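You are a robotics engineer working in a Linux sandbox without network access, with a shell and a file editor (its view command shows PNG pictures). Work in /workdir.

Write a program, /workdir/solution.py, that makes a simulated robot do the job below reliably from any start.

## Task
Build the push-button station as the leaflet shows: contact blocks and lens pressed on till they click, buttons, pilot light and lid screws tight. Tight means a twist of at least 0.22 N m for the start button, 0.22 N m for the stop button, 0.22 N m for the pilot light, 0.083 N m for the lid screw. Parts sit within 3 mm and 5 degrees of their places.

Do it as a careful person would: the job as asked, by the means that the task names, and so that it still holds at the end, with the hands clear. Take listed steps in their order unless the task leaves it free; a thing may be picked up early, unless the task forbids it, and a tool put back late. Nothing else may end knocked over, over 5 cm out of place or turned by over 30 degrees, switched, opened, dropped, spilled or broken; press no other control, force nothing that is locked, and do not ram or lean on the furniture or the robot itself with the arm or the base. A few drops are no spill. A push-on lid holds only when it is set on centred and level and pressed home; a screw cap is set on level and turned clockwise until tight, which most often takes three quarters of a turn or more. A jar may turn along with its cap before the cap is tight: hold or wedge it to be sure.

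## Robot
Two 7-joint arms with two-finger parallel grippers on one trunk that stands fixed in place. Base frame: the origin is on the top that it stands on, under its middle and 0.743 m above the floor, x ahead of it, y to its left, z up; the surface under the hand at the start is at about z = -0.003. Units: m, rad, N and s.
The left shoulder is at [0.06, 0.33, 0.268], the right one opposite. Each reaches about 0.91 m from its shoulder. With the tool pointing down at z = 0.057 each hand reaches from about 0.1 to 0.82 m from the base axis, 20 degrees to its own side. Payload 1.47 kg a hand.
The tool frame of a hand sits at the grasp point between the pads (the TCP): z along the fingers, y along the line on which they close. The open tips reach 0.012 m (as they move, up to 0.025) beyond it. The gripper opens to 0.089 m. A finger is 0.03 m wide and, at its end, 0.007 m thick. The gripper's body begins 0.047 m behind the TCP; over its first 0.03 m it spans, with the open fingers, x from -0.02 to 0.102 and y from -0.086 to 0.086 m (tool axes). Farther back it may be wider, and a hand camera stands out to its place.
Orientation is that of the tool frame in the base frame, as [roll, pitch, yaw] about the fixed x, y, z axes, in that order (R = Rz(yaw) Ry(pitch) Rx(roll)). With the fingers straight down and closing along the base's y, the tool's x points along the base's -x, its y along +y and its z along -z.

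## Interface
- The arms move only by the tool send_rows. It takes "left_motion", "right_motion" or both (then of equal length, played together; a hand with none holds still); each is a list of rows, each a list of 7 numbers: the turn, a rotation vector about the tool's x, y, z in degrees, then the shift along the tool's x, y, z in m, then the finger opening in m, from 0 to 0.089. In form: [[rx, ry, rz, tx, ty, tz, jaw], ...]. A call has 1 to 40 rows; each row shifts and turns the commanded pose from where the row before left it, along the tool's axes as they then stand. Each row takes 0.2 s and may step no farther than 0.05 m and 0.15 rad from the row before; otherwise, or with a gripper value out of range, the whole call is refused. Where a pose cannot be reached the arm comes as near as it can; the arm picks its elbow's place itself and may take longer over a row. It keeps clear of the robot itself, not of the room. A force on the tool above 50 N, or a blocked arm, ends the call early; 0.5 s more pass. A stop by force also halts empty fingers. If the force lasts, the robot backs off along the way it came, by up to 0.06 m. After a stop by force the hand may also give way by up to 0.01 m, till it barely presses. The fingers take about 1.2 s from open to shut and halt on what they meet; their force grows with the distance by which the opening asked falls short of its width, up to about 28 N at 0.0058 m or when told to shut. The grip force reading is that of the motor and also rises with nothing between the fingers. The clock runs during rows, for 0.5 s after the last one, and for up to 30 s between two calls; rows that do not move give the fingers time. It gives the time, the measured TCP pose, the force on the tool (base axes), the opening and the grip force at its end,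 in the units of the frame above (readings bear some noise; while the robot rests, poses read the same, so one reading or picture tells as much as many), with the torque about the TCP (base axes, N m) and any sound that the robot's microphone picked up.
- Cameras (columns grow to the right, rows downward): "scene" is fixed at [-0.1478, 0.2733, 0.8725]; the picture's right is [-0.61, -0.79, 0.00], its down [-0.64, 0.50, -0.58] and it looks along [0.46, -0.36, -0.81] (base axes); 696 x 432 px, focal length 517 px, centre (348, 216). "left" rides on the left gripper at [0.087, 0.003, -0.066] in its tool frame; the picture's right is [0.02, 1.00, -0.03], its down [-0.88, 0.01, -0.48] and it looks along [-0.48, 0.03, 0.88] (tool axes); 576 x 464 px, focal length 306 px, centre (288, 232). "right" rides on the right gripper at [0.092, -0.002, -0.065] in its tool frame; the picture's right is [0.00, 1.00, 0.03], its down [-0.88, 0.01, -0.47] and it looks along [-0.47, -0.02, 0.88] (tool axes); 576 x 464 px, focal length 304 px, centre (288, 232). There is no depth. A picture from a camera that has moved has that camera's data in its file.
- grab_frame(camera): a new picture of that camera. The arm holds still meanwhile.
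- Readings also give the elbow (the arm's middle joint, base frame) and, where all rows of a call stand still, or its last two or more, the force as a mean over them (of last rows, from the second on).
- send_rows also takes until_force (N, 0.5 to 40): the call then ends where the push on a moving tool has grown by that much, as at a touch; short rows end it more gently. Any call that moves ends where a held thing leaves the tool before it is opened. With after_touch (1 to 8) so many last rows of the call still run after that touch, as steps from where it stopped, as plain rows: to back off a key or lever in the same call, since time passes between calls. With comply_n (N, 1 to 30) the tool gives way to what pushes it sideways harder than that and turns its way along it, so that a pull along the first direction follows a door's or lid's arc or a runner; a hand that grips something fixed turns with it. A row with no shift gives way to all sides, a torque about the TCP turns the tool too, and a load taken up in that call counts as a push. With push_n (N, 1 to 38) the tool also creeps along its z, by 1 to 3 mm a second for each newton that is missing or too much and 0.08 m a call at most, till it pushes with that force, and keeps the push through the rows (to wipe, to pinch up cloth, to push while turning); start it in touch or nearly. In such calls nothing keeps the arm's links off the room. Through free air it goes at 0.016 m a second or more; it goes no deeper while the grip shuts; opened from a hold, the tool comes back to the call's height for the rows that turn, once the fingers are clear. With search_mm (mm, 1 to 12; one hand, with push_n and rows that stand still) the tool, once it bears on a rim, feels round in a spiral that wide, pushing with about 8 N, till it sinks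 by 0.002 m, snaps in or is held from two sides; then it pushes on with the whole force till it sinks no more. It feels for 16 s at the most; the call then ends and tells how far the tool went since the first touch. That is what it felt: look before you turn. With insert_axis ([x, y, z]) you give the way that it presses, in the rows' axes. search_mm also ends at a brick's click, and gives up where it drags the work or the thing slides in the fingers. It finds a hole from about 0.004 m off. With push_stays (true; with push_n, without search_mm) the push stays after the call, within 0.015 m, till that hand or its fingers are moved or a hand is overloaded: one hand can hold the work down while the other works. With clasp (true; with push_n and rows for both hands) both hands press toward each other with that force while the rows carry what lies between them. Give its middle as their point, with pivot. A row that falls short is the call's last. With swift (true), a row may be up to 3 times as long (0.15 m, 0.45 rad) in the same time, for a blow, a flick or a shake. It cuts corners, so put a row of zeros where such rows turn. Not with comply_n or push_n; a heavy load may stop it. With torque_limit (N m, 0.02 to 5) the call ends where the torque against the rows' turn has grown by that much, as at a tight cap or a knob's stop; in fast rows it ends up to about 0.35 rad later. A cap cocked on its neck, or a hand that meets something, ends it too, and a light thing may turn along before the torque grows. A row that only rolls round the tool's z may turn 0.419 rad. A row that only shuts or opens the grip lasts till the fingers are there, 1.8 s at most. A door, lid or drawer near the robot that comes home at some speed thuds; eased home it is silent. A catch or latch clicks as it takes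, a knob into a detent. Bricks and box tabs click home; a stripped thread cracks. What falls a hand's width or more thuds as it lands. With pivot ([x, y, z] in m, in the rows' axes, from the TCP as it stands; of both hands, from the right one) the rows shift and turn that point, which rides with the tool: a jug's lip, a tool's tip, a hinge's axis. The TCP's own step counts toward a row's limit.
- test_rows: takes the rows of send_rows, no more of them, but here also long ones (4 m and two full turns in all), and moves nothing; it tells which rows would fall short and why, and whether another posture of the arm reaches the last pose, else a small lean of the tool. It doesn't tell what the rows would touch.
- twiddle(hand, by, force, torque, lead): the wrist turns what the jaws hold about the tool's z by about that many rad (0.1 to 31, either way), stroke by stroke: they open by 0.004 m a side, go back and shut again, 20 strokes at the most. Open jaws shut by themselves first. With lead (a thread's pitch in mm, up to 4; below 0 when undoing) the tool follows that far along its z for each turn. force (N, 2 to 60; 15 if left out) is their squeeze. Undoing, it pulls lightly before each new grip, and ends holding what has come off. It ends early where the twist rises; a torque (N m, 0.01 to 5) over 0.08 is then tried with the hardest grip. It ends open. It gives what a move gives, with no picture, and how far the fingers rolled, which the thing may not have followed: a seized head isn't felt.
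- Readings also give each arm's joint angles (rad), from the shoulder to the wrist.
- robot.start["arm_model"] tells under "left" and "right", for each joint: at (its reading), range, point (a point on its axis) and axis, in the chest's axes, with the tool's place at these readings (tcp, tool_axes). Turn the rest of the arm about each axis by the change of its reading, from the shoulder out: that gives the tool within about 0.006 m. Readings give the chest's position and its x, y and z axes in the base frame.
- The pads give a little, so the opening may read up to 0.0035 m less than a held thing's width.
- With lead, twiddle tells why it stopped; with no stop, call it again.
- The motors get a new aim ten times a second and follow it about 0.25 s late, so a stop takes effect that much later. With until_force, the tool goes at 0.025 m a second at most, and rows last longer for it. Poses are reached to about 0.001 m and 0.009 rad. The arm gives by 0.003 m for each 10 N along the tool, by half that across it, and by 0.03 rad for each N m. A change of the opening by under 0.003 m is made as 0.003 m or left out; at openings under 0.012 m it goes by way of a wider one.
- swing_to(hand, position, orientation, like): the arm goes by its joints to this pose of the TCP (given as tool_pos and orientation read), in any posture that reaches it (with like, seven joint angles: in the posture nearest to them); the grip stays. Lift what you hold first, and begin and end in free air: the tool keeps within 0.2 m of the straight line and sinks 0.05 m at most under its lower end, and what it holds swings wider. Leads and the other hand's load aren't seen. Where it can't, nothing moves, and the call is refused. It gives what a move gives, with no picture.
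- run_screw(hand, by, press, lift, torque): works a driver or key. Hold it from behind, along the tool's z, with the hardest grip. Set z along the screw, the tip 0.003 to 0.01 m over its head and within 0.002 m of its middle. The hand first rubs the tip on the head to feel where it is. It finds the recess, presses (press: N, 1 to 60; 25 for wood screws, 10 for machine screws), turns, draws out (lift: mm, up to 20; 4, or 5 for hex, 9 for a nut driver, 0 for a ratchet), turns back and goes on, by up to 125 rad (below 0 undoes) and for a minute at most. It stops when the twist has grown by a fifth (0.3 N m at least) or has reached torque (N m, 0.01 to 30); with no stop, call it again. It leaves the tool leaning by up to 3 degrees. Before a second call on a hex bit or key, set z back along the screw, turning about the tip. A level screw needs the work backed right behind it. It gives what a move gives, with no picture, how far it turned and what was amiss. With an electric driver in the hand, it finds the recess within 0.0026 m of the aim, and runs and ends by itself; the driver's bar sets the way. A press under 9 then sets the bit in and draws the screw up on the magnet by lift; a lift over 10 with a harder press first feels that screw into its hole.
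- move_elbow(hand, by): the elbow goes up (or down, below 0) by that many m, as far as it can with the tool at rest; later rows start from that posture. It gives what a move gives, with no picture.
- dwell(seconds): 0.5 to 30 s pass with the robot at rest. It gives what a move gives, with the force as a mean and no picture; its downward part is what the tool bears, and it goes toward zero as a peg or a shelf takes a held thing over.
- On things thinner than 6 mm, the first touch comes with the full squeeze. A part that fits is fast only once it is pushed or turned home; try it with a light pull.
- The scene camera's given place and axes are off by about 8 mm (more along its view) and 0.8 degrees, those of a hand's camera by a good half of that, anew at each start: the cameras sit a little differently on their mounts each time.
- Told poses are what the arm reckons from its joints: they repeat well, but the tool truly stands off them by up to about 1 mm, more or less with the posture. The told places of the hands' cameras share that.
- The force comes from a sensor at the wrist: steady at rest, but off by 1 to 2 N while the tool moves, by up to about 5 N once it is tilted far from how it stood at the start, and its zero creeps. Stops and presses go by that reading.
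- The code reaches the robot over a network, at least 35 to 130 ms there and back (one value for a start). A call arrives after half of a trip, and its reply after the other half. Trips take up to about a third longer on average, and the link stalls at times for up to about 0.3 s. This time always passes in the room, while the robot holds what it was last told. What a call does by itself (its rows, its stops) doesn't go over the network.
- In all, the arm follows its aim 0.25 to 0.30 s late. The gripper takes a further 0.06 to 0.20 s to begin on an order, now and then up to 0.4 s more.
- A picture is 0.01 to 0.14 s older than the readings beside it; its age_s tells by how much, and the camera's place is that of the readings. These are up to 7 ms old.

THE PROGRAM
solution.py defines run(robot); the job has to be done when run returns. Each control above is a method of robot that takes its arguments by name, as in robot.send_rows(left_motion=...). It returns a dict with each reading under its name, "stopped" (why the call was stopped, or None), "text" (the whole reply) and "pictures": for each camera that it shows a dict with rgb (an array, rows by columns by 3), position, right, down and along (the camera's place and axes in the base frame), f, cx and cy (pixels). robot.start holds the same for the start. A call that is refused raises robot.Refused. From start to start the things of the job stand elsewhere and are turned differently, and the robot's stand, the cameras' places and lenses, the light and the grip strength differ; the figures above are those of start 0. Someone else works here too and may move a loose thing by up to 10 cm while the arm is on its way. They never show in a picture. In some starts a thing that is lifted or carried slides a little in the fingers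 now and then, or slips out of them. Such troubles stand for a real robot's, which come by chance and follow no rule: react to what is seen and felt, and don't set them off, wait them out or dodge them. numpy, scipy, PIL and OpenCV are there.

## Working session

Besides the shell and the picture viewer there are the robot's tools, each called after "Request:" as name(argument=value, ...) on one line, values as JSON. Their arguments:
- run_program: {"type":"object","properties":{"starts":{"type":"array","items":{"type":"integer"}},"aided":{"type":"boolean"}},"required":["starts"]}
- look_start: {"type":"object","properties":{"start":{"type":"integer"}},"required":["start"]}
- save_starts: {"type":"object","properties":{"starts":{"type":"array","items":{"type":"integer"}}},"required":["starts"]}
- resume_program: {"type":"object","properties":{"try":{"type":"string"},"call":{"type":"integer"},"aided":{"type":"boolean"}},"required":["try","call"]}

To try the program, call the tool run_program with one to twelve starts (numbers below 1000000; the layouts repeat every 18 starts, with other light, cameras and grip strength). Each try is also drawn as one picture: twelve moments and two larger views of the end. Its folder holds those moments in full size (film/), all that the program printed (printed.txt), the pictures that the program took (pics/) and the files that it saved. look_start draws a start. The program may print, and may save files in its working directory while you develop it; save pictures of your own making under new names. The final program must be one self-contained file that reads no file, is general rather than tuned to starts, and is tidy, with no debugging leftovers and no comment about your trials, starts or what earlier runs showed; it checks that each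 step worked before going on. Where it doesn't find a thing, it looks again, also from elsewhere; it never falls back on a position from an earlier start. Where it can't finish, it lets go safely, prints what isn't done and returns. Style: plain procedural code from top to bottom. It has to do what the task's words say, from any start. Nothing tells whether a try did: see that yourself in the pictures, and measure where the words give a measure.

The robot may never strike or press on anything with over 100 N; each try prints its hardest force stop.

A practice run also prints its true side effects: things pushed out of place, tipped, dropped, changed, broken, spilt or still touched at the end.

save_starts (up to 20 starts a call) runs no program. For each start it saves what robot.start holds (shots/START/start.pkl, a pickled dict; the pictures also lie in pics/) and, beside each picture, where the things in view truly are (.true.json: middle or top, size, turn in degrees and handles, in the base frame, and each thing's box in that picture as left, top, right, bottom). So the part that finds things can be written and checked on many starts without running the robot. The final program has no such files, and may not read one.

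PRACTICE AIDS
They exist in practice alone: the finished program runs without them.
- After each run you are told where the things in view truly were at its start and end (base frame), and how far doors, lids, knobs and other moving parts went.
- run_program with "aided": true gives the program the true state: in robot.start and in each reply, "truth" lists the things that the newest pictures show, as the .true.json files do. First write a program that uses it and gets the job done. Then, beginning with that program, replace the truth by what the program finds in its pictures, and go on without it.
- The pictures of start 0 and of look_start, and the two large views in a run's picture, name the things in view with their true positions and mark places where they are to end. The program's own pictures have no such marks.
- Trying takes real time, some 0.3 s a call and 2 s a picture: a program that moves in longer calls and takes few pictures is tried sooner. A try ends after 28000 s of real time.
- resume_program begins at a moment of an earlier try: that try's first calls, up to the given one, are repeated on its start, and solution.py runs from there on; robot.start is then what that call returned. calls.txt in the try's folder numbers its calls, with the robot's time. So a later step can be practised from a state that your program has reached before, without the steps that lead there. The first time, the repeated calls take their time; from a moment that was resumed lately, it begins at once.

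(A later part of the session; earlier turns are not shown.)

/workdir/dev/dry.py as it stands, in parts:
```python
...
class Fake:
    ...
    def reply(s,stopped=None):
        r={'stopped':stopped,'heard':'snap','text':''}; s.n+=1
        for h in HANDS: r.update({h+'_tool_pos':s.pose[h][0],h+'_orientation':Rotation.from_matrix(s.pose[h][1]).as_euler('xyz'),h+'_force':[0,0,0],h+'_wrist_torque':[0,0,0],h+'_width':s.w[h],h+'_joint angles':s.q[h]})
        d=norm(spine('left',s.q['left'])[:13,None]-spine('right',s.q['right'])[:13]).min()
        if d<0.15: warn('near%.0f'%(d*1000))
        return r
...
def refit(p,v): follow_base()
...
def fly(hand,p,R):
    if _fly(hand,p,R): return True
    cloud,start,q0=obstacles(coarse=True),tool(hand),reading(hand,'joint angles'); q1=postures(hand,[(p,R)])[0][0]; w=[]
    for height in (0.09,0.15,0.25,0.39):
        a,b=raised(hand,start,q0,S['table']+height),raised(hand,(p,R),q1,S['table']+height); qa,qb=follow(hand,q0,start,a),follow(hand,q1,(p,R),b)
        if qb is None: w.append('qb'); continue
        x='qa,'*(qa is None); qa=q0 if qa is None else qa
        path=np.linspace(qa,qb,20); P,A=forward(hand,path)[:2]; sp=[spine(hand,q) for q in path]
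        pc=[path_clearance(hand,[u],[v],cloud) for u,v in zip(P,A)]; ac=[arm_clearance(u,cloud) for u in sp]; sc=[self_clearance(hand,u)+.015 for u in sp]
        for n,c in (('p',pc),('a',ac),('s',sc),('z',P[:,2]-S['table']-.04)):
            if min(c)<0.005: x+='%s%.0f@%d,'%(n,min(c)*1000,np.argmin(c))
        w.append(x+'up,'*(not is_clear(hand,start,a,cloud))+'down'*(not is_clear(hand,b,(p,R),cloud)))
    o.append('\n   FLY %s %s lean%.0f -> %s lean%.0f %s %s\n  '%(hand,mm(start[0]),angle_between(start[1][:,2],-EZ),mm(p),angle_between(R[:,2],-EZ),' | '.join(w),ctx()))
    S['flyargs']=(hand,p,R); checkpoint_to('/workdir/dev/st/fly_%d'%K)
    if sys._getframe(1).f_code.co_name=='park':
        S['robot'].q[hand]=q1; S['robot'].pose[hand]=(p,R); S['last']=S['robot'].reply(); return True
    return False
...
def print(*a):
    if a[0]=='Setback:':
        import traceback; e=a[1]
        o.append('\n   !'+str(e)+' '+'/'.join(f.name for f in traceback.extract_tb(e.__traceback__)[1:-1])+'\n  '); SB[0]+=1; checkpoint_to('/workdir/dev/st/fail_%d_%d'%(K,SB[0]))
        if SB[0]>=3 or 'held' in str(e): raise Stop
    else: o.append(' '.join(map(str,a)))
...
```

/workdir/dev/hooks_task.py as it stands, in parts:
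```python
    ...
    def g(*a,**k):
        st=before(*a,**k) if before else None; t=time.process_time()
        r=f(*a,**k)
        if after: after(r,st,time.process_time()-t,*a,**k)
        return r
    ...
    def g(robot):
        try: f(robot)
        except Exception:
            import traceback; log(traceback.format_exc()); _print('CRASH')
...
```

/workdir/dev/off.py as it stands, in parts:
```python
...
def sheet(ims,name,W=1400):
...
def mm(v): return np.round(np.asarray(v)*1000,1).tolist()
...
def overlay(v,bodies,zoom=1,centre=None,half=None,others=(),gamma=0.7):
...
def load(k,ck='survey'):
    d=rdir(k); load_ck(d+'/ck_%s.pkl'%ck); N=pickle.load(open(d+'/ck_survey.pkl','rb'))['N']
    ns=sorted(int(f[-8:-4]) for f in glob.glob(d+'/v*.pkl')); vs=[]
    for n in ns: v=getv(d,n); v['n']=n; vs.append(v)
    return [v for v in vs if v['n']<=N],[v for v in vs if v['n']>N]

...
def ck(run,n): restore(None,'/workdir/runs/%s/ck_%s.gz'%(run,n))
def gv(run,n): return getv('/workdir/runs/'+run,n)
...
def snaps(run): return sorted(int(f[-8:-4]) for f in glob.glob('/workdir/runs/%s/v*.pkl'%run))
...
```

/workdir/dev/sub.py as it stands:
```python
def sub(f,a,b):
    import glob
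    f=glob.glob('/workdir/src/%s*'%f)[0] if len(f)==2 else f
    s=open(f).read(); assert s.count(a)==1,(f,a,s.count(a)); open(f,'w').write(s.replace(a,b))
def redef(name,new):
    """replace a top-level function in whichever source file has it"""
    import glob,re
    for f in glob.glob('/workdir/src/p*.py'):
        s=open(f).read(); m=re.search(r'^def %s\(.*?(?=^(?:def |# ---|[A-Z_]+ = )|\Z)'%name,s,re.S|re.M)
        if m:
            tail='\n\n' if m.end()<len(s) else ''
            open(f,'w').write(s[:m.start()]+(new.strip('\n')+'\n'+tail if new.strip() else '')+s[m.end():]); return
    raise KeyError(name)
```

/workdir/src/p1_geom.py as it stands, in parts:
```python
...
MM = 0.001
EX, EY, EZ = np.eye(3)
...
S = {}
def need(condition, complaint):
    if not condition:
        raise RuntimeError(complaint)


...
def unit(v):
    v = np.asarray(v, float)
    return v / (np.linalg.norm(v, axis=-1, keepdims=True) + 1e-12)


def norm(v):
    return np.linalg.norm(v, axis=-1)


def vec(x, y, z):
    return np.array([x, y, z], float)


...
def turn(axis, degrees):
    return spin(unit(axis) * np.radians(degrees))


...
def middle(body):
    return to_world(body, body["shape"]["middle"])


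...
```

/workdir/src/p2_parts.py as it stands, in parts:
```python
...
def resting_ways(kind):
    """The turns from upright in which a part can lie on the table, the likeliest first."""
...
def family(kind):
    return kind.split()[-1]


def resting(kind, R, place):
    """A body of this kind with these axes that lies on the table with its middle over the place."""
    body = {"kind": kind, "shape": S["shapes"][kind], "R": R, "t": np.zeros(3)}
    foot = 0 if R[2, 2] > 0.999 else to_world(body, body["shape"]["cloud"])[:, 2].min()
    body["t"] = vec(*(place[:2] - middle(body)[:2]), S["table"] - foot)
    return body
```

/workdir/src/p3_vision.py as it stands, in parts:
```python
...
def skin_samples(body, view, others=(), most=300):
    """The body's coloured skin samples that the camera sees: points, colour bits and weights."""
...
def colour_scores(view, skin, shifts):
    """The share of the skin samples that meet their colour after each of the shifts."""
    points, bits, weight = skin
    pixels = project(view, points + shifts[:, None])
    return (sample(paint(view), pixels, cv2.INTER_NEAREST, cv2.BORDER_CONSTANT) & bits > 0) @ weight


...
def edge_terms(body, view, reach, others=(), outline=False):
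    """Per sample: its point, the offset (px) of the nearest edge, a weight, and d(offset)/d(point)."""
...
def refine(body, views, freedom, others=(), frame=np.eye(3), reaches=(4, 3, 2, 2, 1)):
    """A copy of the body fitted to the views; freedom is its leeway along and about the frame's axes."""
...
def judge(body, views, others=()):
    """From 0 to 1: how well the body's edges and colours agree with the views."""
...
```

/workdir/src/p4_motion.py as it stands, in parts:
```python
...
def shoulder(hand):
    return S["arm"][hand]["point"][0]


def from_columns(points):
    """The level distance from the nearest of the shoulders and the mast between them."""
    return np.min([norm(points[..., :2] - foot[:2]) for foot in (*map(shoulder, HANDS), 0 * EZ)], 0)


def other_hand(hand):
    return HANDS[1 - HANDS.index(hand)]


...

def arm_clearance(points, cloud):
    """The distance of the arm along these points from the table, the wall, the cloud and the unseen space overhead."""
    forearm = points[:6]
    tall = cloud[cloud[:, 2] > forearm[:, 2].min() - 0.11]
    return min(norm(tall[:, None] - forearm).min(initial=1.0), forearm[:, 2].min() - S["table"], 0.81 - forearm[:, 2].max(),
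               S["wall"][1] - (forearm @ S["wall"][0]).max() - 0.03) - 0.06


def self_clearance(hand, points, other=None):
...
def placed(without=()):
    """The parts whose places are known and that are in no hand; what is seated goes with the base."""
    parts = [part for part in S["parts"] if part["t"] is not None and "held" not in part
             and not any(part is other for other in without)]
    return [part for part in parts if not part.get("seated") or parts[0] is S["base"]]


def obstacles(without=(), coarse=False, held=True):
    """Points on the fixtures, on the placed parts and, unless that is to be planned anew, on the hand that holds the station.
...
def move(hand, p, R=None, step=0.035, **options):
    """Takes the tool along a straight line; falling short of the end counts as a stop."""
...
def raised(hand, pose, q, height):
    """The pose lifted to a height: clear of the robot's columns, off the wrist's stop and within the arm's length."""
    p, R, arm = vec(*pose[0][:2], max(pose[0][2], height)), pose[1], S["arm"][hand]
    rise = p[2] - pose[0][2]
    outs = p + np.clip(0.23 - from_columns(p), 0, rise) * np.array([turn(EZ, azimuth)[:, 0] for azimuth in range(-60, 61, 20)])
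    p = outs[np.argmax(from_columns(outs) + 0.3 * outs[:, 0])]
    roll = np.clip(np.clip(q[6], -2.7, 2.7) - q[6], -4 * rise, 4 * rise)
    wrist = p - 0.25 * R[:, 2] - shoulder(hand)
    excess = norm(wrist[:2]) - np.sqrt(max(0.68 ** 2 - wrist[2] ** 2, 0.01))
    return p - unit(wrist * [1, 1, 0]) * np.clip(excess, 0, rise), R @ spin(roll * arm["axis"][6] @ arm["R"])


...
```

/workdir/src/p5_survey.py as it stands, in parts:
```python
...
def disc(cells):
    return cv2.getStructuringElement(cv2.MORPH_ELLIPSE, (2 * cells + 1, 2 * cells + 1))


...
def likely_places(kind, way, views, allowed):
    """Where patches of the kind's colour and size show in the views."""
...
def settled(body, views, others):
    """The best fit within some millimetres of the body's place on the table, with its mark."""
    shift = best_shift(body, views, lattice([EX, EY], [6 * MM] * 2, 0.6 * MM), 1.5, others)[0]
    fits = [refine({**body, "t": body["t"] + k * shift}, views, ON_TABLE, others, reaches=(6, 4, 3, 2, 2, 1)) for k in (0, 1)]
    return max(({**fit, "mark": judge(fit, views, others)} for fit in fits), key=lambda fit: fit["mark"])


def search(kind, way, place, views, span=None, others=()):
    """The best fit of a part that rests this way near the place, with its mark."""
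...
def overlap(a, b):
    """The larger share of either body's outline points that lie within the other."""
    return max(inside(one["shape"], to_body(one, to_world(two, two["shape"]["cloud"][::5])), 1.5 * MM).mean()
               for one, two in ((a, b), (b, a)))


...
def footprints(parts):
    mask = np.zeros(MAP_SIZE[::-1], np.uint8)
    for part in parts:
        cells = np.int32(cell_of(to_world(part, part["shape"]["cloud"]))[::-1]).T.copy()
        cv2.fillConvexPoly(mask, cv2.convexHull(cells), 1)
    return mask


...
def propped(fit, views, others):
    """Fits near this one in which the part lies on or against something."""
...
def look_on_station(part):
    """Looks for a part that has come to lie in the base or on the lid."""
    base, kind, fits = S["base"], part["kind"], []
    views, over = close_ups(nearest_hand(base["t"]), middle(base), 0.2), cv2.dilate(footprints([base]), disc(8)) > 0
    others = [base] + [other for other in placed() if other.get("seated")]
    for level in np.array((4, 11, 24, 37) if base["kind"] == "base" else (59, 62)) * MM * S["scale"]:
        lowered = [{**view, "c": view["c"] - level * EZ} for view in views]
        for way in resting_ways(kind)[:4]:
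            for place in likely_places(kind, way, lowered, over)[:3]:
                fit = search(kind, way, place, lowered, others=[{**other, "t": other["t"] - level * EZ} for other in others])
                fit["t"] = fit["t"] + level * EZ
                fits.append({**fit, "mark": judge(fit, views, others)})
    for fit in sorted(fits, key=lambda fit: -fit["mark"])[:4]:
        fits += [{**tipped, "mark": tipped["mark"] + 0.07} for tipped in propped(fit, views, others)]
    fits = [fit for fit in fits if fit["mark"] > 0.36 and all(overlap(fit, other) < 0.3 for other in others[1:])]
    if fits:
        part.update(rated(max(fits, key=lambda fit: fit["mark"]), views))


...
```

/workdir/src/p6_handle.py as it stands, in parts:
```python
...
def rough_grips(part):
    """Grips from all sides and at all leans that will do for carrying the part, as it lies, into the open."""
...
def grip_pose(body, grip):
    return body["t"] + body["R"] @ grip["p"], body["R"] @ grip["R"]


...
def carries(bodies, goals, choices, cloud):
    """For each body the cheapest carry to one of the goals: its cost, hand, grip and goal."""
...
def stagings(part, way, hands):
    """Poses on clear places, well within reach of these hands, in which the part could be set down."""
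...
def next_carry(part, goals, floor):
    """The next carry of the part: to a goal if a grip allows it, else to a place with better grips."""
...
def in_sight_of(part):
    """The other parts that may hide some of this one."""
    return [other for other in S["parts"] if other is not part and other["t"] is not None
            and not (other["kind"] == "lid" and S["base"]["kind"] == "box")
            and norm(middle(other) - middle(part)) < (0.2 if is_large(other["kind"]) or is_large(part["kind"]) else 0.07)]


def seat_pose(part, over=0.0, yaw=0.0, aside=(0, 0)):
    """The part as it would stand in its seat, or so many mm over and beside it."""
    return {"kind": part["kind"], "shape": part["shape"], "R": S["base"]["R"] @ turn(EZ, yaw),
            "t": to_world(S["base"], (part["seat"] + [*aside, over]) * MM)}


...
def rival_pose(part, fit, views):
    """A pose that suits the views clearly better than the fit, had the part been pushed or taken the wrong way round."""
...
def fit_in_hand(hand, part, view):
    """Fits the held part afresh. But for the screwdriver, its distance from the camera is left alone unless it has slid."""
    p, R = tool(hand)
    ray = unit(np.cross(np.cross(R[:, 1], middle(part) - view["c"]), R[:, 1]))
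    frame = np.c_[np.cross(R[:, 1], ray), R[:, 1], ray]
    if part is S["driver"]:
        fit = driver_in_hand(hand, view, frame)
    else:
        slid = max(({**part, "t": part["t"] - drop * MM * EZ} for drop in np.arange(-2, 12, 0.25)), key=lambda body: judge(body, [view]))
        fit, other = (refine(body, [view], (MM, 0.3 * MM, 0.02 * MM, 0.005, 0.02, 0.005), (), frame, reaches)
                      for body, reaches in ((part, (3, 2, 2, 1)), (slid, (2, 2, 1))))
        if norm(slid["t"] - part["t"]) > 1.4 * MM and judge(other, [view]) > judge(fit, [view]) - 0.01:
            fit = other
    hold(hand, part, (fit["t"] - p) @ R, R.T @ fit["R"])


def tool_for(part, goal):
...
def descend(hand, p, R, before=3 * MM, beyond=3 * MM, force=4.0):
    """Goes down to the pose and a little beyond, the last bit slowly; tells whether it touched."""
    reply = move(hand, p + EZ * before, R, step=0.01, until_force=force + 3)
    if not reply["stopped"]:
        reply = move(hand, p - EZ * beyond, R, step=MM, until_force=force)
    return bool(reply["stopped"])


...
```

```bash
cd /workdir && export OMP_NUM_THREADS=1 OPENBLAS_NUM_THREADS=1
python3 - <<'E'
exec(open('dev/sub.py').read())
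redef('arm_clearance','''def arm_clearance(points, cloud):
    """The distance of the arm along these points from the table, the wall, the cloud and the unseen space overhead.
    The wrist bulges to one side."""
    forearm = np.vstack([points[:6], points[:2] + 0.035 * unit(np.cross(points[0] - points[11], points[12] - points[11]))])
    tall = cloud[cloud[:, 2] > forearm[:, 2].min() - 0.11]
    return min(norm(tall[:, None] - forearm).min(initial=1.0), forearm[:, 2].min() - S["table"], 0.81 - forearm[:, 2].max(),
               S["wall"][1] - (forearm @ S["wall"][0]).max() - 0.03) - 0.06
''')
sub('p4','''    outs = p + np.clip(0.23 - from_columns(p), 0, rise) * np.array([turn(EZ, azimuth)[:, 0] for azimuth in range(-60, 61, 20)])
''','''    bulge = (p - shoulder(other_hand(hand)) - 0.06 * EX)[:2]
    lack = max(0.23 - from_columns(p), 0.19 - norm(bulge), 0.19 - norm(bulge + 0.06 * R[:2, 0]))
    outs = p + np.clip(lack, 0, rise) * np.array([turn(EZ, azimuth)[:, 0] for azimuth in range(-60, 61, 20)])
''')
sub('p6','''        reply = move(hand, p - EZ * beyond, R, step=MM, until_force=force)
''','''        reply = move(hand, p - EZ * beyond, R, step=MM, until_force=force)
    need("blocked" not in str(reply["stopped"]), f"the {hand} arm was blocked")
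''')
sub('p6','''            fit = other
''','''            fit = other
        if part["kind"] == "screw":
            fit["t"] = vec(*fit["t"][:2], part["t"][2])
''')
sub('p6','''    """Fits the held part afresh. But for the screwdriver, its distance from the camera is left alone unless it has slid."""''',
'''    """Fits the held part afresh. But for the screwdriver, its distance from the camera is left alone unless it has slid.
    A screw keeps its planned height, so that it goes in at least as deep as planned."""''')
E
grep -n "def refine" -A22 src/p3_vision.py; grep -n "LOOSE =" src/*.py; python3 - <<'E'
import glob,pickle,numpy as np
for f in sorted(glob.glob('/workdir/runs/053_start74/t1[3-5]*.pkl')):
    t=pickle.load(open(f,'rb')); s=[x for x in t if x['name']=='lid screw']
    print(f[-8:-4],len(s),end=' | ')
    if s: last=s
print(last)
E
grep -n "take screw\|CHECKPOINT\|Setback" runs/053_start74/log.txt | tail -22 | cut -c1-150
```

```text
185:def refine(body, views, freedom, others=(), frame=np.eye(3), reaches=(4, 3, 2, 2, 1)):
186-    """A copy of the body fitted to the views; freedom is its leeway along and about the frame's axes."""
187-    body, stiffness, total = dict(body), np.diag(2 / np.square(freedom)), np.zeros(6)
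188-    for reach in reaches:
189-        hessian, gradient, centre = stiffness.copy(), -stiffness @ total, middle(body)
190-        for view in views:
191-            points, offset, weight, rate = edge_terms(body, view, reach, others)
192-            jacobian = np.c_[rate @ frame, np.cross(points - centre, rate) @ frame]
193-            hessian += jacobian.T @ (jacobian * weight[:, None])
194-            gradient += jacobian.T @ (weight * offset)
195-        step = np.linalg.solve(hessian, gradient)
196-        total += step
197-        change = spin(frame @ step[3:])
198-        body["t"], body["R"] = centre + frame @ step[:3] + change @ (body["t"] - centre), change @ body["R"]
199-    return body
200-
201-
202-def judge(body, views, others=()):
203-    """From 0 to 1: how well the body's edges and colours agree with the views."""
204-    marks = [0.0]
205-    for view in views:
206-        weight = edge_terms(body, view, 3, others)[2]
207-        colour = colour_scores(view, skin_samples(body, view, others), np.zeros((1, 3)))[0]
src/p1_geom.py:18:LOOSE = (0.01, 0.01, 0.01, 0.2, 0.2, 0.3)
1300 0 | 1302 0 | 1306 0 | 1308 0 | 1311 0 | 1314 0 | 1316 0 | 1318 0 | 1320 0 | 1322 0 | 1324 0 | 1326 0 | 1329 0 | 1331 0 | 1333 0 | 1335 0 | 1338 0 | 1342 0 | 1348 0 | 1350 0 | 1354 0 | 1361 0 | 1364 0 | 1366 0 | 1368 0 | 1373 0 | 1375 0 | 1377 0 | 1379 0 | 1382 0 | 1389 0 | 1391 0 | 1393 0 | 1395 0 | 1401 0 | 1410 0 | 1412 0 | 1414 0 | 1416 0 | 1419 0 | 1421 0 | 1423 0 | 1425 0 | 1427 0 | 1429 0 | 1432 0 | 1438 0 | 1442 0 | 1445 0 | 1447 0 | 1449 0 | 1451 0 | 1453 0 | 1458 0 | 1460 0 | 1462 0 | 1464 0 | 1466 0 | 1468 0 | 1471 0 | 1475 0 | 1479 0 | 1482 0 | 1485 0 | 1489 0 | 1493 0 | 1498 0 | 1500 0 | 1502 0 | 1504 0 | 1506 0 | 1508 0 | 1510 0 | 1515 0 | 1517 0 | 1519 0 | 1521 0 |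 1523 0 | 1525 0 | 1528 0 | 1531 0 | 1535 0 | 1537 0 | 1539 0 | 1542 0 | 1544 0 | 1546 0 | 1548 0 | 1553 0 | 1555 0 | 1557 0 | 1559 0 | 1561 0 | 1563 0 | 1570 0 | 1572 0 | 1574 0 | 1577 0 | 1581 0 | 1583 0 | 1587 0 | 1589 0 | 1591 0 | 1596 0 | 1598 0 | 1640:!! Setback: the screw lies otherwise than it seemed to
1641:CHECKPOINT 1241
1645:   # take screw 4.02 left [381.2, -100.5, 3.2] grip [-20.8, 0.0, 30.0] w 9.6 lean 8 72 to 285
1649:!! Setback: the screw lies otherwise than it seemed to
1650:CHECKPOINT 1245
1654:   # take screw 5.24 left [381.7, -104.3, 3.2] grip [-19.3, 0.0, 27.4] w 9.6 lean 0 80 to 270
1696:!! Setback: the screw does not sit in its place
1697:CHECKPOINT 1279
1808:   # take screw 9.66 right [205.5, -33.9, 67.6] grip [-24.6, -2.6, 14.4] w 18.8 lean 22 22 to [329.2, -125.5, 1.5]
1817:!! Setback: the fingers did not get to the screw
1818:CHECKPOINT 1386
1832:   # take screw 4.25 left [209.2, -34.8, 69.1] grip [-20.8, -9.0, 12.8] w 18.6 lean 0 0 to [384.4, 28.3, 1.5]
1843:!! Setback: the fingers did not get to the screw
1844:CHECKPOINT 1404
1861:!! Setback: the screw cannot be gripped as it lies
1862:CHECKPOINT 1416
1995:!! Setback: the screw was not found
1996:CHECKPOINT 1539
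2078:!! Setback: the screw was not found
2079:CHECKPOINT 1615
2182:!! Setback: the screw was not found
2184:CHECKPOINT 1712Traceback (most recent call last):
  File "<stdin>", line 6, in <module>
NameError: name 'last' is not defined. Did you mean: 'list'?
```

```bash
cd /workdir && export OMP_NUM_THREADS=1 OPENBLAS_NUM_THREADS=1 && sed -n 1795,1808p runs/053_start74/log.txt | cut -c1-90; cat > dev/w6.py <<'E'
exec(open('/workdir/dev/off.py').read())
run='053_start74'
ck(run,1279)
part=[p for p in S['parts'] if p['kind']=='screw' and not p.get('seated')][0]
base=S['base']; others=[base]+[o for o in placed() if o.get('seated')]
print(mm(seat_pose(part,14)['t']))
ims=[]
for ns in ((1269,1271,1273),(1285,1287,1289),(1375,1377,1379)):
    views=[gv(run,n) for n in ns]
    for re_ in (0,1):
      if re_: refit(base,views)
      t0=time.time()
      bodies=[{**seat_pose(part,12),'R':turn(EZ,az)@turn(EY,tilt)} for az in range(0,360,20) for tilt in (20,35,50,65)]
      fits=[refine(b,views,(MM,MM,MM,0.2,0.2,0.2),others) for b in bodies]
      fits=sorted(({**f,'mark':judge(f,views,others)} for f in fits),key=lambda f:-f['mark'])
      print(time.time()-t0,[(round(f['mark'],2),mm(middle(f)),np.round(f['R'][:,2],2).tolist()) for f in fits[:3]],[round(overlap(fits[0],o),2) for o in others])
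    ims+=[overlay(v,[fits[0]],5,middle(fits[0]),36,others) for v in views]
sheet(ims,'a',1080)
E
python3 dev/w6.py
```

```text
   # plancpu 5.6
1369 2566.5/3464 swing_to l 0 {'position': [0.482, 0.4, 0.243]} [482.4, 401.0, 244.1] F [1
1370 2568.7/3466 swing_to l 0 {'position': [0.136, 0.763, 0.348]} [134.7, 763.7, 347.7] F 
1371 2571.2/3467 swing_to r 0 {'position': [0.443, -0.372, 0.268]} [443.4, -371.5, 268.5] 
1372 2573.7/3469 swing_to r 0 {'position': [0.179, -0.036, 0.178]} [177.9, -35.6, 177.7] F
1373 snap right 3469
1374 2577.1/3471 swing_to r 0 {'position': [0.207, -0.061, 0.178]} [206.6, -61.5, 178.5] F
1375 snap right 3471
1376 2579.5/3473 swing_to r 0 {'position': [0.231, -0.042, 0.178]} [231.5, -42.0, 178.0] F
1377 snap right 3473
1378 2586.0/3477 swing_to r 0 {'position': [0.204, -0.008, 0.178]} [203.8, -7.4, 178.2] F 
1379 snap right 3477
   # refit screw [0.3, 0.3, 0.0] -1.7 0.39
   # take screw 9.66 right [205.5, -33.9, 67.6] grip [-24.6, -2.6, 14.4] w 18.8 lean 22 22
[227.1, -91.0, 60.0]
1.801295280456543 [(np.float64(0.27), [220.8, -89.1, 63.4], [-0.73, 0.3, 0.62]), (np.float64(0.23), [220.3, -91.0, 64.3], [-0.78, 0.0, 0.62]), (np.float64(0.18), [219.4, -88.2, 61.8], [-0.87, 0.33, 0.36])] [np.float64(0.15), np.float64(0.0), np.float64(0.0), np.float64(0.0), np.float64(0.0), np.float64(0.0), np.float64(0.0), np.float64(0.0), np.float64(0.0), np.float64(0.15), np.float64(0.0), np.float64(0.0), np.float64(0.0), np.float64(0.0), np.float64(0.0), np.float64(0.0), np.float64(0.0)]
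1.6943559646606445 [(np.float64(0.27), [220.6, -89.3, 63.4], [-0.73, 0.32, 0.61]), (np.float64(0.21), [219.4, -88.6, 62.1], [-0.88, 0.34, 0.33]), (np.float64(0.21), [220.2, -91.2, 64.3], [-0.79, -0.01, 0.62])] [np.float64(0.15), np.float64(0.0), np.float64(0.0), np.float64(0.0), np.float64(0.0), np.float64(0.0), np.float64(0.0), np.float64(0.0), np.float64(0.0), np.float64(0.15), np.float64(0.0), np.float64(0.0), np.float64(0.0), np.float64(0.0), np.float64(0.0), np.float64(0.0), np.float64(0.0)]
1.8815362453460693 [(np.float64(0.34), [221.0, -89.4, 63.2], [-0.82, 0.31, 0.48]), (np.float64(0.34), [222.4, -89.5, 65.2], [-0.65, 0.27, 0.71]), (np.float64(0.33), [220.7, -89.1, 61.4], [-0.95, 0.29, 0.13])] [np.float64(0.13), np.float64(0.0), np.float64(0.0), np.float64(0.0), np.float64(0.0), np.float64(0.0), np.float64(0.0), np.float64(0.0), np.float64(0.0), np.float64(0.13), np.float64(0.0), np.float64(0.0), np.float64(0.0), np.float64(0.0), np.float64(0.0), np.float64(0.0), np.float64(0.0)]
1.7321579456329346 [(np.float64(0.35), [221.2, -89.4, 63.1], [-0.83, 0.29, 0.47]), (np.float64(0.33), [222.6, -89.6, 65.1], [-0.66, 0.28, 0.7]), (np.float64(0.33), [220.8, -89.1, 61.3], [-0.95, 0.29, 0.13])] [np.float64(0.13), np.float64(0.0), np.float64(0.0), np.float64(0.0), np.float64(0.0), np.float64(0.0), np.float64(0.0), np.float64(0.0), np.float64(0.0), np.float64(0.13), np.float64(0.0), np.float64(0.0), np.float64(0.0), np.float64(0.0), np.float64(0.0), np.float64(0.0), np.float64(0.0)]
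1.8075065612792969 [(np.float64(0.34), [220.7, -89.2, 63.1], [-0.76, 0.26, 0.6]), (np.float64(0.24), [221.9, -89.7, 65.5], [-0.5, 0.23, 0.83]), (np.float64(0.22), [219.2, -88.8, 61.8], [-0.88, 0.34, 0.34])] [np.float64(0.15), np.float64(0.0), np.float64(0.0), np.float64(0.0), np.float64(0.0), np.float64(0.0), np.float64(0.0), np.float64(0.0), np.float64(0.0), np.float64(0.15), np.float64(0.0), np.float64(0.0), np.float64(0.0), np.float64(0.0), np.float64(0.0), np.float64(0.0), np.float64(0.0)]
1.711488962173462 [(np.float64(0.32), [220.5, -89.0, 63.0], [-0.75, 0.25, 0.61]), (np.float64(0.27), [221.6, -89.7, 65.3], [-0.52, 0.25, 0.82]), (np.float64(0.25), [219.0, -88.9, 61.6], [-0.89, 0.32, 0.33])] [np.float64(0.15), np.float64(0.0), np.float64(0.0), np.float64(0.0), np.float64(0.0), np.float64(0.0), np.float64(0.0), np.float64(0.0), np.float64(0.0), np.float64(0.15), np.float64(0.0), np.float64(0.0), np.float64(0.0), np.float64(0.0), np.float64(0.0), np.float64(0.0), np.float64(0.0)]
```

View /workdir/v/a.png

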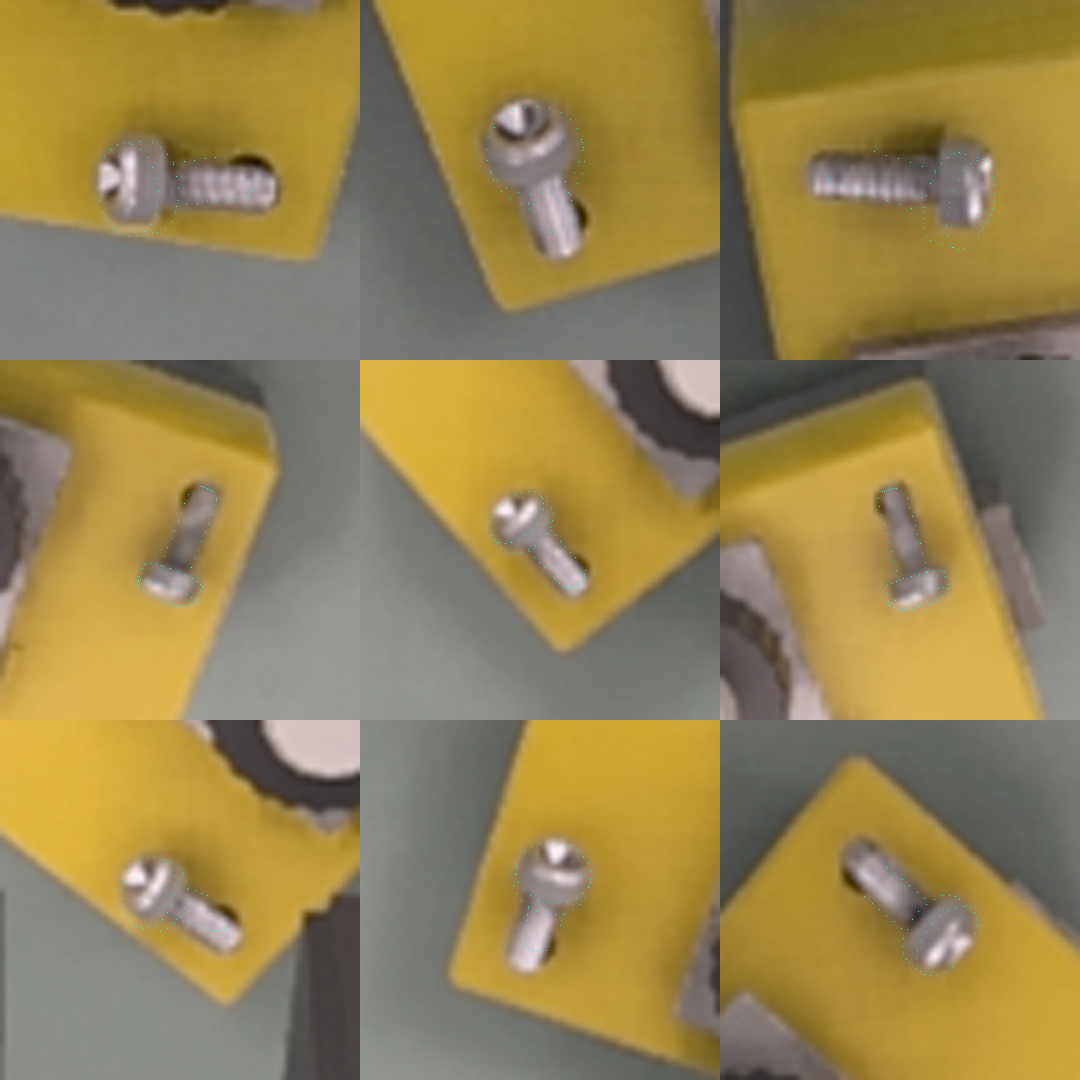

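```bash
cd /workdir && export OMP_NUM_THREADS=1 OPENBLAS_NUM_THREADS=1 && sed -n 78,96p src/p5_survey.py; grep -n "def paint" -A28 src/p3_vision.py; cat > dev/w6.py <<'E'
exec(open('/workdir/dev/off.py').read())
run='053_start74'
ck(run,1279)
part=[p for p in S['parts'] if p['kind']=='screw' and not p.get('seated')][0]
base=S['base']; others=[base]+[o for o in placed() if o.get('seated')]
ns=[n for n in snaps(run) if 1355<n<1370]; print(ns)
views=[gv(run,n) for n in ns[-3:]]
over=cv2.dilate(footprints([base]), disc(8)) > 0
ims=[]
for mask in (0,1):
  if mask: over&=footprints([o for o in others[1:] if o['seat'][2]>40])==0
  for level in np.array((59,62))*MM*S['scale']:
    lowered=[{**view, "c": view["c"] - level * EZ} for view in views]
    pl=likely_places('screw',resting_ways('screw')[0],lowered,over)
    print(mm(pl[:6,:2]))
    for place in pl[:3]:
        fit=search('screw',resting_ways('screw')[0],place,lowered,others=[{**other, "t": other["t"] - level * EZ} for other in others]); fit['t']=fit['t']+level*EZ
        print('  ',mm(middle(fit)),round(judge(fit,views,others),2))
E
python3 dev/w6.py
```

```text
        flat = on_map(view, paint(view), z)
        votes += weight * np.mean([flat & bit(colour) > 0 for colour in colours], 0, np.float32)
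        seen += weight * (flat > 0)
    return votes / np.maximum(seen, 1e-6)


# ---------------------------------------------------------------- finding parts

def views_of(point, views, most):
    """The nearest views that have the point in sight."""
    showing = [view for view in views if unblocked(view, point + lattice([EX, EY], [0.01] * 2, 0.01)).all()]
    return sorted(showing, key=lambda view: norm(view["c"] - point))[:most]


def main_colour(kind):
    marks = {"base": "black", "lid": "yellow", "box": "yellow", "lens": "amber", "screw": "metal", "start": "green",
             "stop": "red", "pilot": "white", "driver": "red"}
    return marks.get(kind.split()[0], kind.split()[0])

86:def paint(view):
87-    """Per pixel, one bit for each colour that it could be; the bare table serves as the standard."""
88-    if "paint" in view:
89-        return view["paint"]
90-    tone = tones(view) - np.r_[S["tint"][view["hand"]], 0].astype(np.float32)
91-    off_table = norm(tone[..., :2])
92-    tone[..., 2] -= np.median(tone[..., 2][off_table < max(0.06, np.percentile(off_table, 3))])
93-    a, b, light = tone[..., 0] - 0.15, tone[..., 1] - 0.04, tone[..., 2]
94-    strength, hue = np.hypot(a, b), np.degrees(np.arctan2(b, a))
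95-    table = (off_table < 0.075) & (light > -0.9) & (light < 0.4)
96-    grey = view["soft"].mean(2)
97-    speck = np.abs(np.log((grey + 6) / (cv2.medianBlur(np.uint8(grey), 21) + 6.5))) > 0.11
98-    rules = {"table": table, "any": strength >= 0, "white": (strength < 0.19) & (light > -0.55) & ~table,
99-             "black": (strength < 0.2) & (light < -0.2) & ~table | (light < -1.1),
100-             "metal": np.where(table, speck, strength < 0.2), "bright": (strength < 0.19) & (light > 0.15) & ~table}
101-    for colour, (low, high, least) in HUES.items():
102-        rules[colour] = (hue > low) & (hue < high) & (strength > least)
103-    view["paint"] = sum(mask.astype(np.uint16) * bit(colour) for colour, mask in rules.items()) * beside_fingers(view)
104-    return view["paint"]
105-
106-
107-def beside_fingers(view):
108-    height, width = view["rgb"].shape[:2]
109-    pixels = np.dstack(np.meshgrid(np.arange(3, width, 6), np.arange(3, height, 6))).reshape(-1, 2)
110-    far = np.c_[(pixels - view["mid"]) / view["f"], np.ones(len(pixels))] @ view["C"].T * 0.3 + view["c"]
111-    covered = hidden(view["fingers"], (far - view["p"]) @ view["R"], (view["c"] - view["p"]) @ view["R"])
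112-    return cv2.resize(np.uint8(~covered).reshape(-1, len(range(3, width, 6))), (width, height))
113-
114-
[1361, 1364, 1366, 1368]
[[218.0, -88.0], [280.0, 88.0], [274.0, -6.0], [264.0, -42.0], [194.0, 24.0], [280.0, 16.0]]
   [220.6, -88.5, 64.2] 0.34
   [281.3, 93.6, 64.3] 0.08
   [285.6, 0.6, 64.4] 0.04
[[278.0, 88.0], [218.0, -86.0], [202.0, -26.0], [254.0, 40.0], [278.0, 4.0], [280.0, 6.0]]
   [274.7, 88.7, 67.2] 0.09
   [219.3, -85.9, 67.6] 0.19
   [205.5, -34.3, 67.7] 0.39
[[218.0, -88.0], [278.0, 4.0], [264.0, -44.0], [170.0, -50.0], [290.0, 42.0], [174.0, -34.0]]
   [220.6, -88.5, 64.2] 0.34
   [275.2, 6.2, 64.3] 0.12
   [262.1, -44.7, 64.3] 0.04
[[218.0, -86.0], [278.0, 4.0], [280.0, 6.0], [246.0, -32.0], [264.0, -46.0], [266.0, -42.0]]
   [219.3, -85.9, 67.6] 0.19
   [277.8, 5.8, 67.4] 0.07
   [282.9, 2.4, 67.4] 0.08
```

```bash
cd /workdir && export OMP_NUM_THREADS=1 OPENBLAS_NUM_THREADS=1 && python3 - <<'E'
exec(open('dev/sub.py').read())
sub('p5','''    for level in np.array((4, 11, 24, 37) if base["kind"] == "base" else (59, 62)) * MM * S["scale"]:
''','''    over &= footprints(other for other in others if kind == "screw" and family(other["kind"]) == "plate") == 0
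    for level in np.array((4, 11, 24, 37) if base["kind"] == "base" else (57, 59, 62)) * MM * S["scale"]:
''')
sub('p5','''    fits = [fit for fit in fits if fit["mark"] > 0.36 and all(''','''    fits = [fit for fit in fits if fit["mark"] > (0.28 if kind == "screw" else 0.36) and all(''')
E
cat > dev/w6.py <<'E'
exec(open('/workdir/dev/off.py').read())
run='053_start74'
ck(run,1279)
part=[p for p in S['parts'] if p['kind']=='screw' and not p.get('seated')][0]
part.pop('hint',0)
for ns in ((1285,1287,1289),(1364,1366,1368)):
    part['t']=None
    views=[gv(run,n) for n in ns]
    close_ups=lambda *a: views
    look_on_station(part)
    print(mm(middle(part)),np.round(part['R'][:,2],2),part['mark'])
    for n in (1269,1271,1273,1379):
        q=dict(part)
        try: refit(q,[gv(run,n)]); print('  ',mm(middle(q)),q['mark'])
        except RuntimeError as e: print(e)
t0=time.time()
goals=[{**seat_pose(part, 8, yaw), "yaw": yaw} for yaw in range(0, 360, 15)]
plan=next_carry(part,goals,(EZ,7*MM*S['scale']))
print(plan[0],plan[1],time.time()-t0)
if plan[2]: print(mm(grip_pose(part,plan[2])[0]),np.round(grip_pose(part,plan[2])[1],2),plan[3].get('yaw'))
plan=carries([part], stagings(part, part["R"], ['right']), rough_grips(part), obstacles([part]))[0]
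print(plan[0],plan[1],time.time()-t0)
if plan[2]: print(mm(grip_pose(part,plan[2])[0]),np.round(grip_pose(part,plan[2])[1],2),plan[2]['width'])
E
python3 dev/w6.py
```

```text
[222.1, -90.1, 64.3] [-0.93  0.31  0.17] 0.3348735328161259
the screw is not as it was
the screw is not as it was
the screw lies otherwise than it seemed to
the screw is not as it was
[220.6, -88.5, 64.2] [-0.92  0.35  0.17] 0.3363447522804229
the screw is not as it was
the screw is not as it was
the screw lies otherwise than it seemed to
the screw is not as it was
6.053568312400742 left 10.967617750167847
[206.9, -83.3, 86.5] [[-0.94  0.35 -0.  ]
 [ 0.35  0.94  0.  ]
 [ 0.   -0.   -1.  ]] 270
3.730919084828819 left 25.279510259628296
[226.2, -90.6, 90.5] [[ 0.94 -0.35  0.  ]
 [-0.35 -0.94 -0.  ]
 [ 0.   -0.   -1.  ]] 0.00825909208062343
```

```bash
cd /workdir && export OMP_NUM_THREADS=1 OPENBLAS_NUM_THREADS=1 && sed -n 116,184p src/p3_vision.py; cat > dev/w7.py <<'E'
exec(open('/workdir/dev/off.py').read())
run='053_start74'
ck(run,1279)
part=[p for p in S['parts'] if p['kind']=='screw' and not p.get('seated')][0]
base=S['base']; others=[base]+[o for o in placed() if o.get('seated')]
ims=[]
for ns in ((1269,1271,1273),(1364,1366,1368)):
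    views=[gv(run,n) for n in ns]
    fits=[]
    for yaw in (150,160,170):
      for z in (.057,.059,.061):
        b=resting('screw',turn(EZ,yaw)@turn(EY,80),vec(.222,-.090,0)); b['t']+=EZ*z
        f=refine(b,views,(2*MM,2*MM,2*MM,.1,.1,.2),(),reaches=(6,4,3,2,2,1)); fits.append((judge(f,views),judge(f,views,others),f))
    fits.sort(key=lambda x:-x[0]); f=fits[0][2]
    print([(round(a,2),round(b,2),mm(middle(g)),np.round(g['R'][:,2],2).tolist()) for a,b,g in fits[:3]])
    for v in views:
        w=edge_terms(f,v,3,())[2]; print(w.mean(),len(w),colour_scores(v,skin_samples(f,v,()),np.zeros((1,3)))[0])
    ims+=[overlay(v,[f],5,middle(f),36) for v in views]
sheet(ims,'a',1080)
E
python3 dev/w7.py
```

```text
def edge_samples(body, view, others=(), outline=False, most=1500):
    """The body's edge samples that the camera sees: points, pixels and normals in the picture."""
    shape, eye = body["shape"], to_body(body, view["c"])
    ray = unit(eye - shape["P"])
    a, b = np.sum(ray * shape["A"], 1), np.sum(ray * shape["B"], 1)
    index = np.flatnonzero(np.where(shape["smooth"] | outline, a * b < 0, np.maximum(a, b) > 0.05))
    index = index[::len(index) // most + 1]
    index = index[~hidden(shape, shape["P"][index], eye)]
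    points = to_world(body, shape["P"][index])
    seen = in_picture(view, points) if body["kind"] == "fingers" else unblocked(view, points, others)
    index, points = index[seen], points[seen]
    pixels = project(view, points)
    along = unit(project(view, points + 1e-4 * shape["T"][index] @ body["R"].T) - pixels)
    return points, pixels, along[:, ::-1] * [1, -1]


def skin_samples(body, view, others=(), most=300):
    """The body's coloured skin samples that the camera sees: points, colour bits and weights."""
    shape, eye = body["shape"], to_body(body, view["c"])
    facing = np.sum(unit(eye - shape["skin"]) * shape["normal"], 1)
    backdrop = "table" if body["t"][2] > S["table"] + 0.038 else "any"
    index = np.flatnonzero((facing > 0.3) & (shape["colour"] != COLOURS.index("any")) & (shape["colour"] != COLOURS.index(backdrop)))
    index = index[::len(index) // most + 1]
    index = index[~hidden(shape, shape["skin"][index], eye)]
    index = index[unblocked(view, to_world(body, shape["skin"][index]), others)]
    colour = shape["colour"][index]
    weight = facing[index] / np.sqrt(np.bincount(colour, facing[index])[colour])
    return to_world(body, shape["skin"][index]), 1 << colour, weight / (weight.sum() + 1e-9)


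def colour_scores(view, skin, shifts):
    """The share of the skin samples that meet their colour after each of the shifts."""
    points, bits, weight = skin
    pixels = project(view, points + shifts[:, None])
    return (sample(paint(view), pixels, cv2.INTER_NEAREST, cv2.BORDER_CONSTANT) & bits > 0) @ weight


def edge_scores(view, points, normal, shifts, blur):
    """How well the edge samples meet the picture's edges, in place and direction, after each shift."""
    if blur not in view:
        soft = cv2.GaussianBlur(view["soft"], (0, 0), blur)
        gx, gy = (cv2.Sobel(soft, cv2.CV_32F, k, 1 - k) * (blur + 0.5) / 8 for k in (1, 0))
        field = np.dstack([np.sum(gx * gx - gy * gy, 2), np.sum(2 * gx * gy, 2)])
        strength = np.sqrt(norm(field))[..., None] + 1e-6
        view[blur] = field / (strength * (strength + 12))
    field = sample(view[blur], project(view, points + shifts[:, None]))
    double = np.c_[normal[:, 0] ** 2 - normal[:, 1] ** 2, 2 * normal[:, 0] * normal[:, 1]]
    return np.maximum(np.sum(field * double, 2), -0.1).sum(1) / (len(points) + 3)


def edge_terms(body, view, reach, others=(), outline=False):
    """Per sample: its point, the offset (px) of the nearest edge, a weight, and d(offset)/d(point)."""
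    points, pixels, normal = edge_samples(body, view, others, outline)
    steps = np.arange(-2 * reach - 2, 2 * reach + 3) * 0.5
    line = pixels[:, None] + steps[:, None] * normal[:, None]
    profile = sum(sample(view["soft"], line + k * normal[:, None, ::-1] * [1, -1]) for k in (-1, 0, 1)) / 3
    slope, steps = norm(profile[:, 2:] - profile[:, :-2]), steps[2:-2]
    peak = (slope[:, 1:-1] >= slope[:, 2:]) & (slope[:, 1:-1] > slope[:, :-2])
    merit = np.sqrt(slope[:, 1:-1]) * peak / (1 + (1.5 * steps / reach) ** 2)
    best, rows = merit.argmax(1), np.arange(len(points))
    a, b, c = (slope[rows, best + k] for k in range(3))
    offset = steps[best] + 0.25 * np.clip((a - c) / np.minimum(a - 2 * b + c, -1e-6), -1, 1)
    weight = np.clip((b - 2) / 10, 0, 1) * peak.any(1) / (1 + (offset / (0.2 * reach + 0.1)) ** 2)
    local = (points - view["c"]) @ view["C"]
    rate = np.c_[normal, -np.sum(normal * local[:, :2], 1) / local[:, 2]] * (view["f"] / local[:, 2:]) @ view["C"].T
    return points, offset, weight, rate


[(np.float64(0.6), np.float64(0.6), [221.2, -90.1, 63.0], [-0.89, 0.36, 0.27]), (np.float64(0.6), np.float64(0.6), [221.2, -90.1, 62.9], [-0.9, 0.35, 0.26]), (np.float64(0.58), np.float64(0.58), [221.2, -90.1, 62.8], [-0.9, 0.35, 0.27])]
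0.7012032172397153 72 0.9720029862977194
0.715643832355454 68 0.9165364866820706
0.6751641511624983 76 0.8185931806801996
[(np.float64(0.49), np.float64(0.49), [221.3, -90.0, 62.2], [-0.9, 0.35, 0.26]), (np.float64(0.49), np.float64(0.49), [221.3, -90.0, 62.1], [-0.9, 0.36, 0.26]), (np.float64(0.46), np.float64(0.46), [221.4, -90.0, 62.5], [-0.9, 0.35, 0.26])]
0.6430579194359217 75 0.7557897423943408
0.6394597104482082 65 0.9078632941122744
0.5895494182932496 74 0.8147287856675358
```

View /workdir/v/a.png

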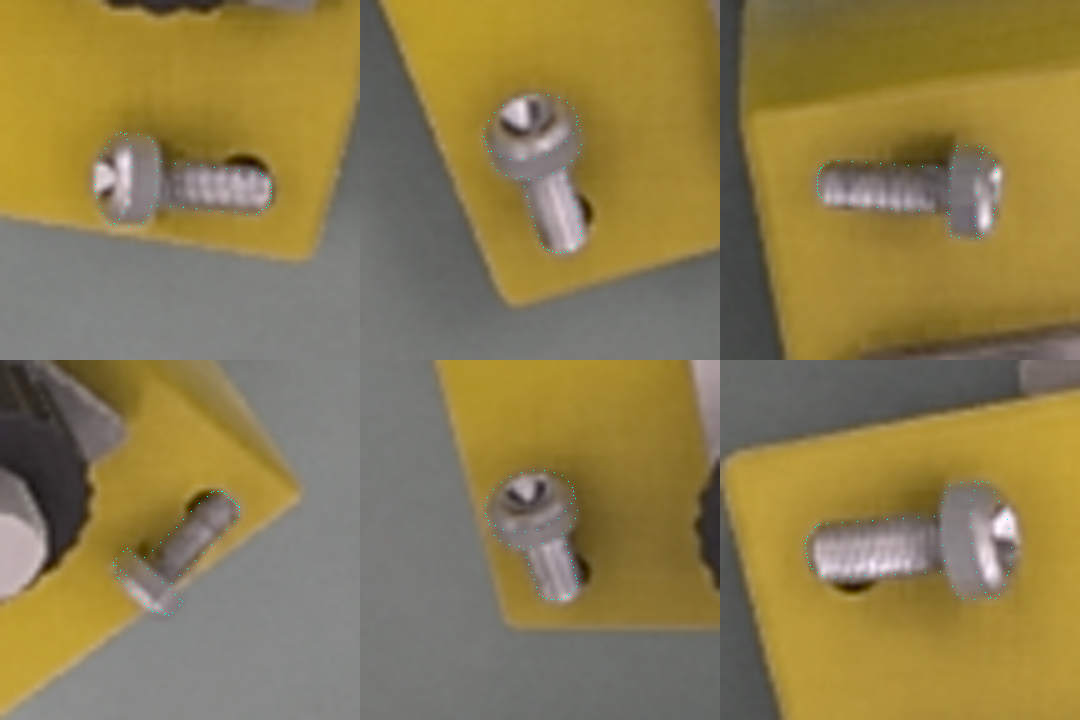

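```bash
cd /workdir && export OMP_NUM_THREADS=1 OPENBLAS_NUM_THREADS=1 && python3 - <<'E'
exec(open('dev/sub.py').read())
sub('p5','''else (57, 59, 62)) * MM''','''else (58, 62)) * MM''')
sub('p5','''fit["mark"] > (0.28 if kind == "screw" else 0.36) and all(''','''fit["mark"] > 0.36 and all(''')
sub('p5','''        fits += [{**tipped, "mark": tipped["mark"] + 0.07} for tipped in propped(fit, views, others)]
''','''        tipped = propped(fit, views, others) + [refine(fit, views, (2 * MM,) * 3 + (0.1,) * 3, others, reaches=(6, 4, 3, 2, 2, 1))]
        fits += [{**body, "mark": judge(body, views, others) - 0.03} for body in tipped]
''')
E
python3 dev/w6.py
```

```text
Traceback (most recent call last):
  File "/workdir/dev/w6.py", line 11, in <module>
    print(mm(middle(part)),np.round(part['R'][:,2],2),part['mark'])
             ~~~~~~^^^^^^
  File "p1_geom", line 217, in middle
  File "p1_geom", line 209, in to_world
TypeError: unsupported operand type(s) for +: 'float' and 'NoneType'
```

```bash
cd /workdir && export OMP_NUM_THREADS=1 OPENBLAS_NUM_THREADS=1 && python3 - <<'E'
exec(open('dev/sub.py').read())
sub('p5','''fit["mark"] > 0.36 and all(''','''fit["mark"] > (0.28 if kind == "screw" else 0.36) and all(''')
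E
python3 dev/w6.py
```

```text
[221.7, -90.1, 63.3] [-0.93  0.33  0.17] 0.34414584933638537
the screw is not as it was
the screw is not as it was
the screw lies otherwise than it seemed to
the screw is not as it was
[221.8, -89.3, 63.1] [-0.95  0.27  0.17] 0.3985407707104091
the screw is not as it was
the screw is not as it was
the screw lies otherwise than it seemed to
the screw is not as it was
10.327381897907378 left 9.370478391647339
[222.4, -89.5, 88.1] [[-0.94  0.27  0.2 ]
 [ 0.27  0.96 -0.06]
 [-0.21 -0.   -0.98]] None
3.8466748649645384 left 21.9879629611969
[204.5, -84.5, 89.4] [[ 0.96 -0.27 -0.  ]
 [-0.27 -0.96  0.  ]
 [ 0.   -0.   -1.  ]] 0.008259098753042607
```

```bash
cd /workdir && export OMP_NUM_THREADS=1 OPENBLAS_NUM_THREADS=1 && grep -n "^def unblocked" -A14 src/p3_vision.py; grep -n "^def hidden" -A16 src/p1_geom.py; cat > dev/w8.py <<'E'
exec(open('/workdir/dev/off.py').read())
run='053_start74'
ck(run,1279)
part=[p for p in S['parts'] if p['kind']=='screw' and not p.get('seated')][0]
part.pop('hint',0)
views=[gv(run,n) for n in (1364,1366,1368)]
close_ups=lambda *a: views
look_on_station(part)
for n in (1269,1271,1273,1379):
    v=[gv(run,n)]
    f=settled(part,v,in_sight_of(part)); print(judge(part,v),judge(part,v,in_sight_of(part)),f['mark'],mm(middle(f)),rival_pose(part,f,v))
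E
python3 dev/w8.py
```

```text
67:def unblocked(view, points, others=()):
68-    """Which points lie in the picture and behind neither the fingers nor the other bodies."""
69-    seen = in_picture(view, points)
70-    seen &= ~hidden(view["fingers"], (points - view["p"]) @ view["R"], (view["c"] - view["p"]) @ view["R"])
71-    for other in others:
72-        seen &= ~hidden(other["shape"], to_body(other, points), to_body(other, view["c"]), 0.3 * MM)
73-    return seen
74-
75-
76-def tones(view):
77-    """Per pixel: red over green, blue over green and brightness, as logarithms."""
78-    light = np.log(cv2.GaussianBlur(view["soft"], (0, 0), 0.6) + 6)
79-    return np.dstack([light[..., 0] - light[..., 1], light[..., 2] - light[..., 1], light.mean(2)])
80-
81-
196:def hidden(shape, points, eye, margin=-0.15 * MM):
197-    """Which points the shape hides from the eye; all in the shape's frame."""
198-    normals = shape["planes"][:, :3].T
199-    room = shape["planes"][:, 3] + margin - points @ normals
200-    rate = (eye - points) @ normals
201-    rate[np.abs(rate) < 1e-9] = 1e-9
202-    t = room / rate
203-    enter = np.maximum.reduceat(np.where(rate < 0, t, 0), shape["first"], axis=1)
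204-    leave = np.minimum.reduceat(np.where(rate > 0, t, 1), shape["first"], axis=1)
205-    return (leave > np.maximum(enter, 0)).any(1)
206-
207-
208-def to_world(body, points):
209-    return points * body.get("scale", S["scale"]) @ body["R"].T + body["t"]
210-
211-
212-def to_body(body, points):
0.33097568580338543 0.33097568580338543 0.4517576915651279 [221.8, -90.1, 63.1] None
0.3868451186603174 0.3868451186603174 0.518782228355625 [221.8, -90.1, 63.1] None
0.3538568299146443 0.3538568299146443 0.4892287851873096 [221.3, -90.3, 63.1] None
0.26925980845149633 0.26925980845149633 0.42912971812500533 [221.7, -90.2, 63.1] None
```

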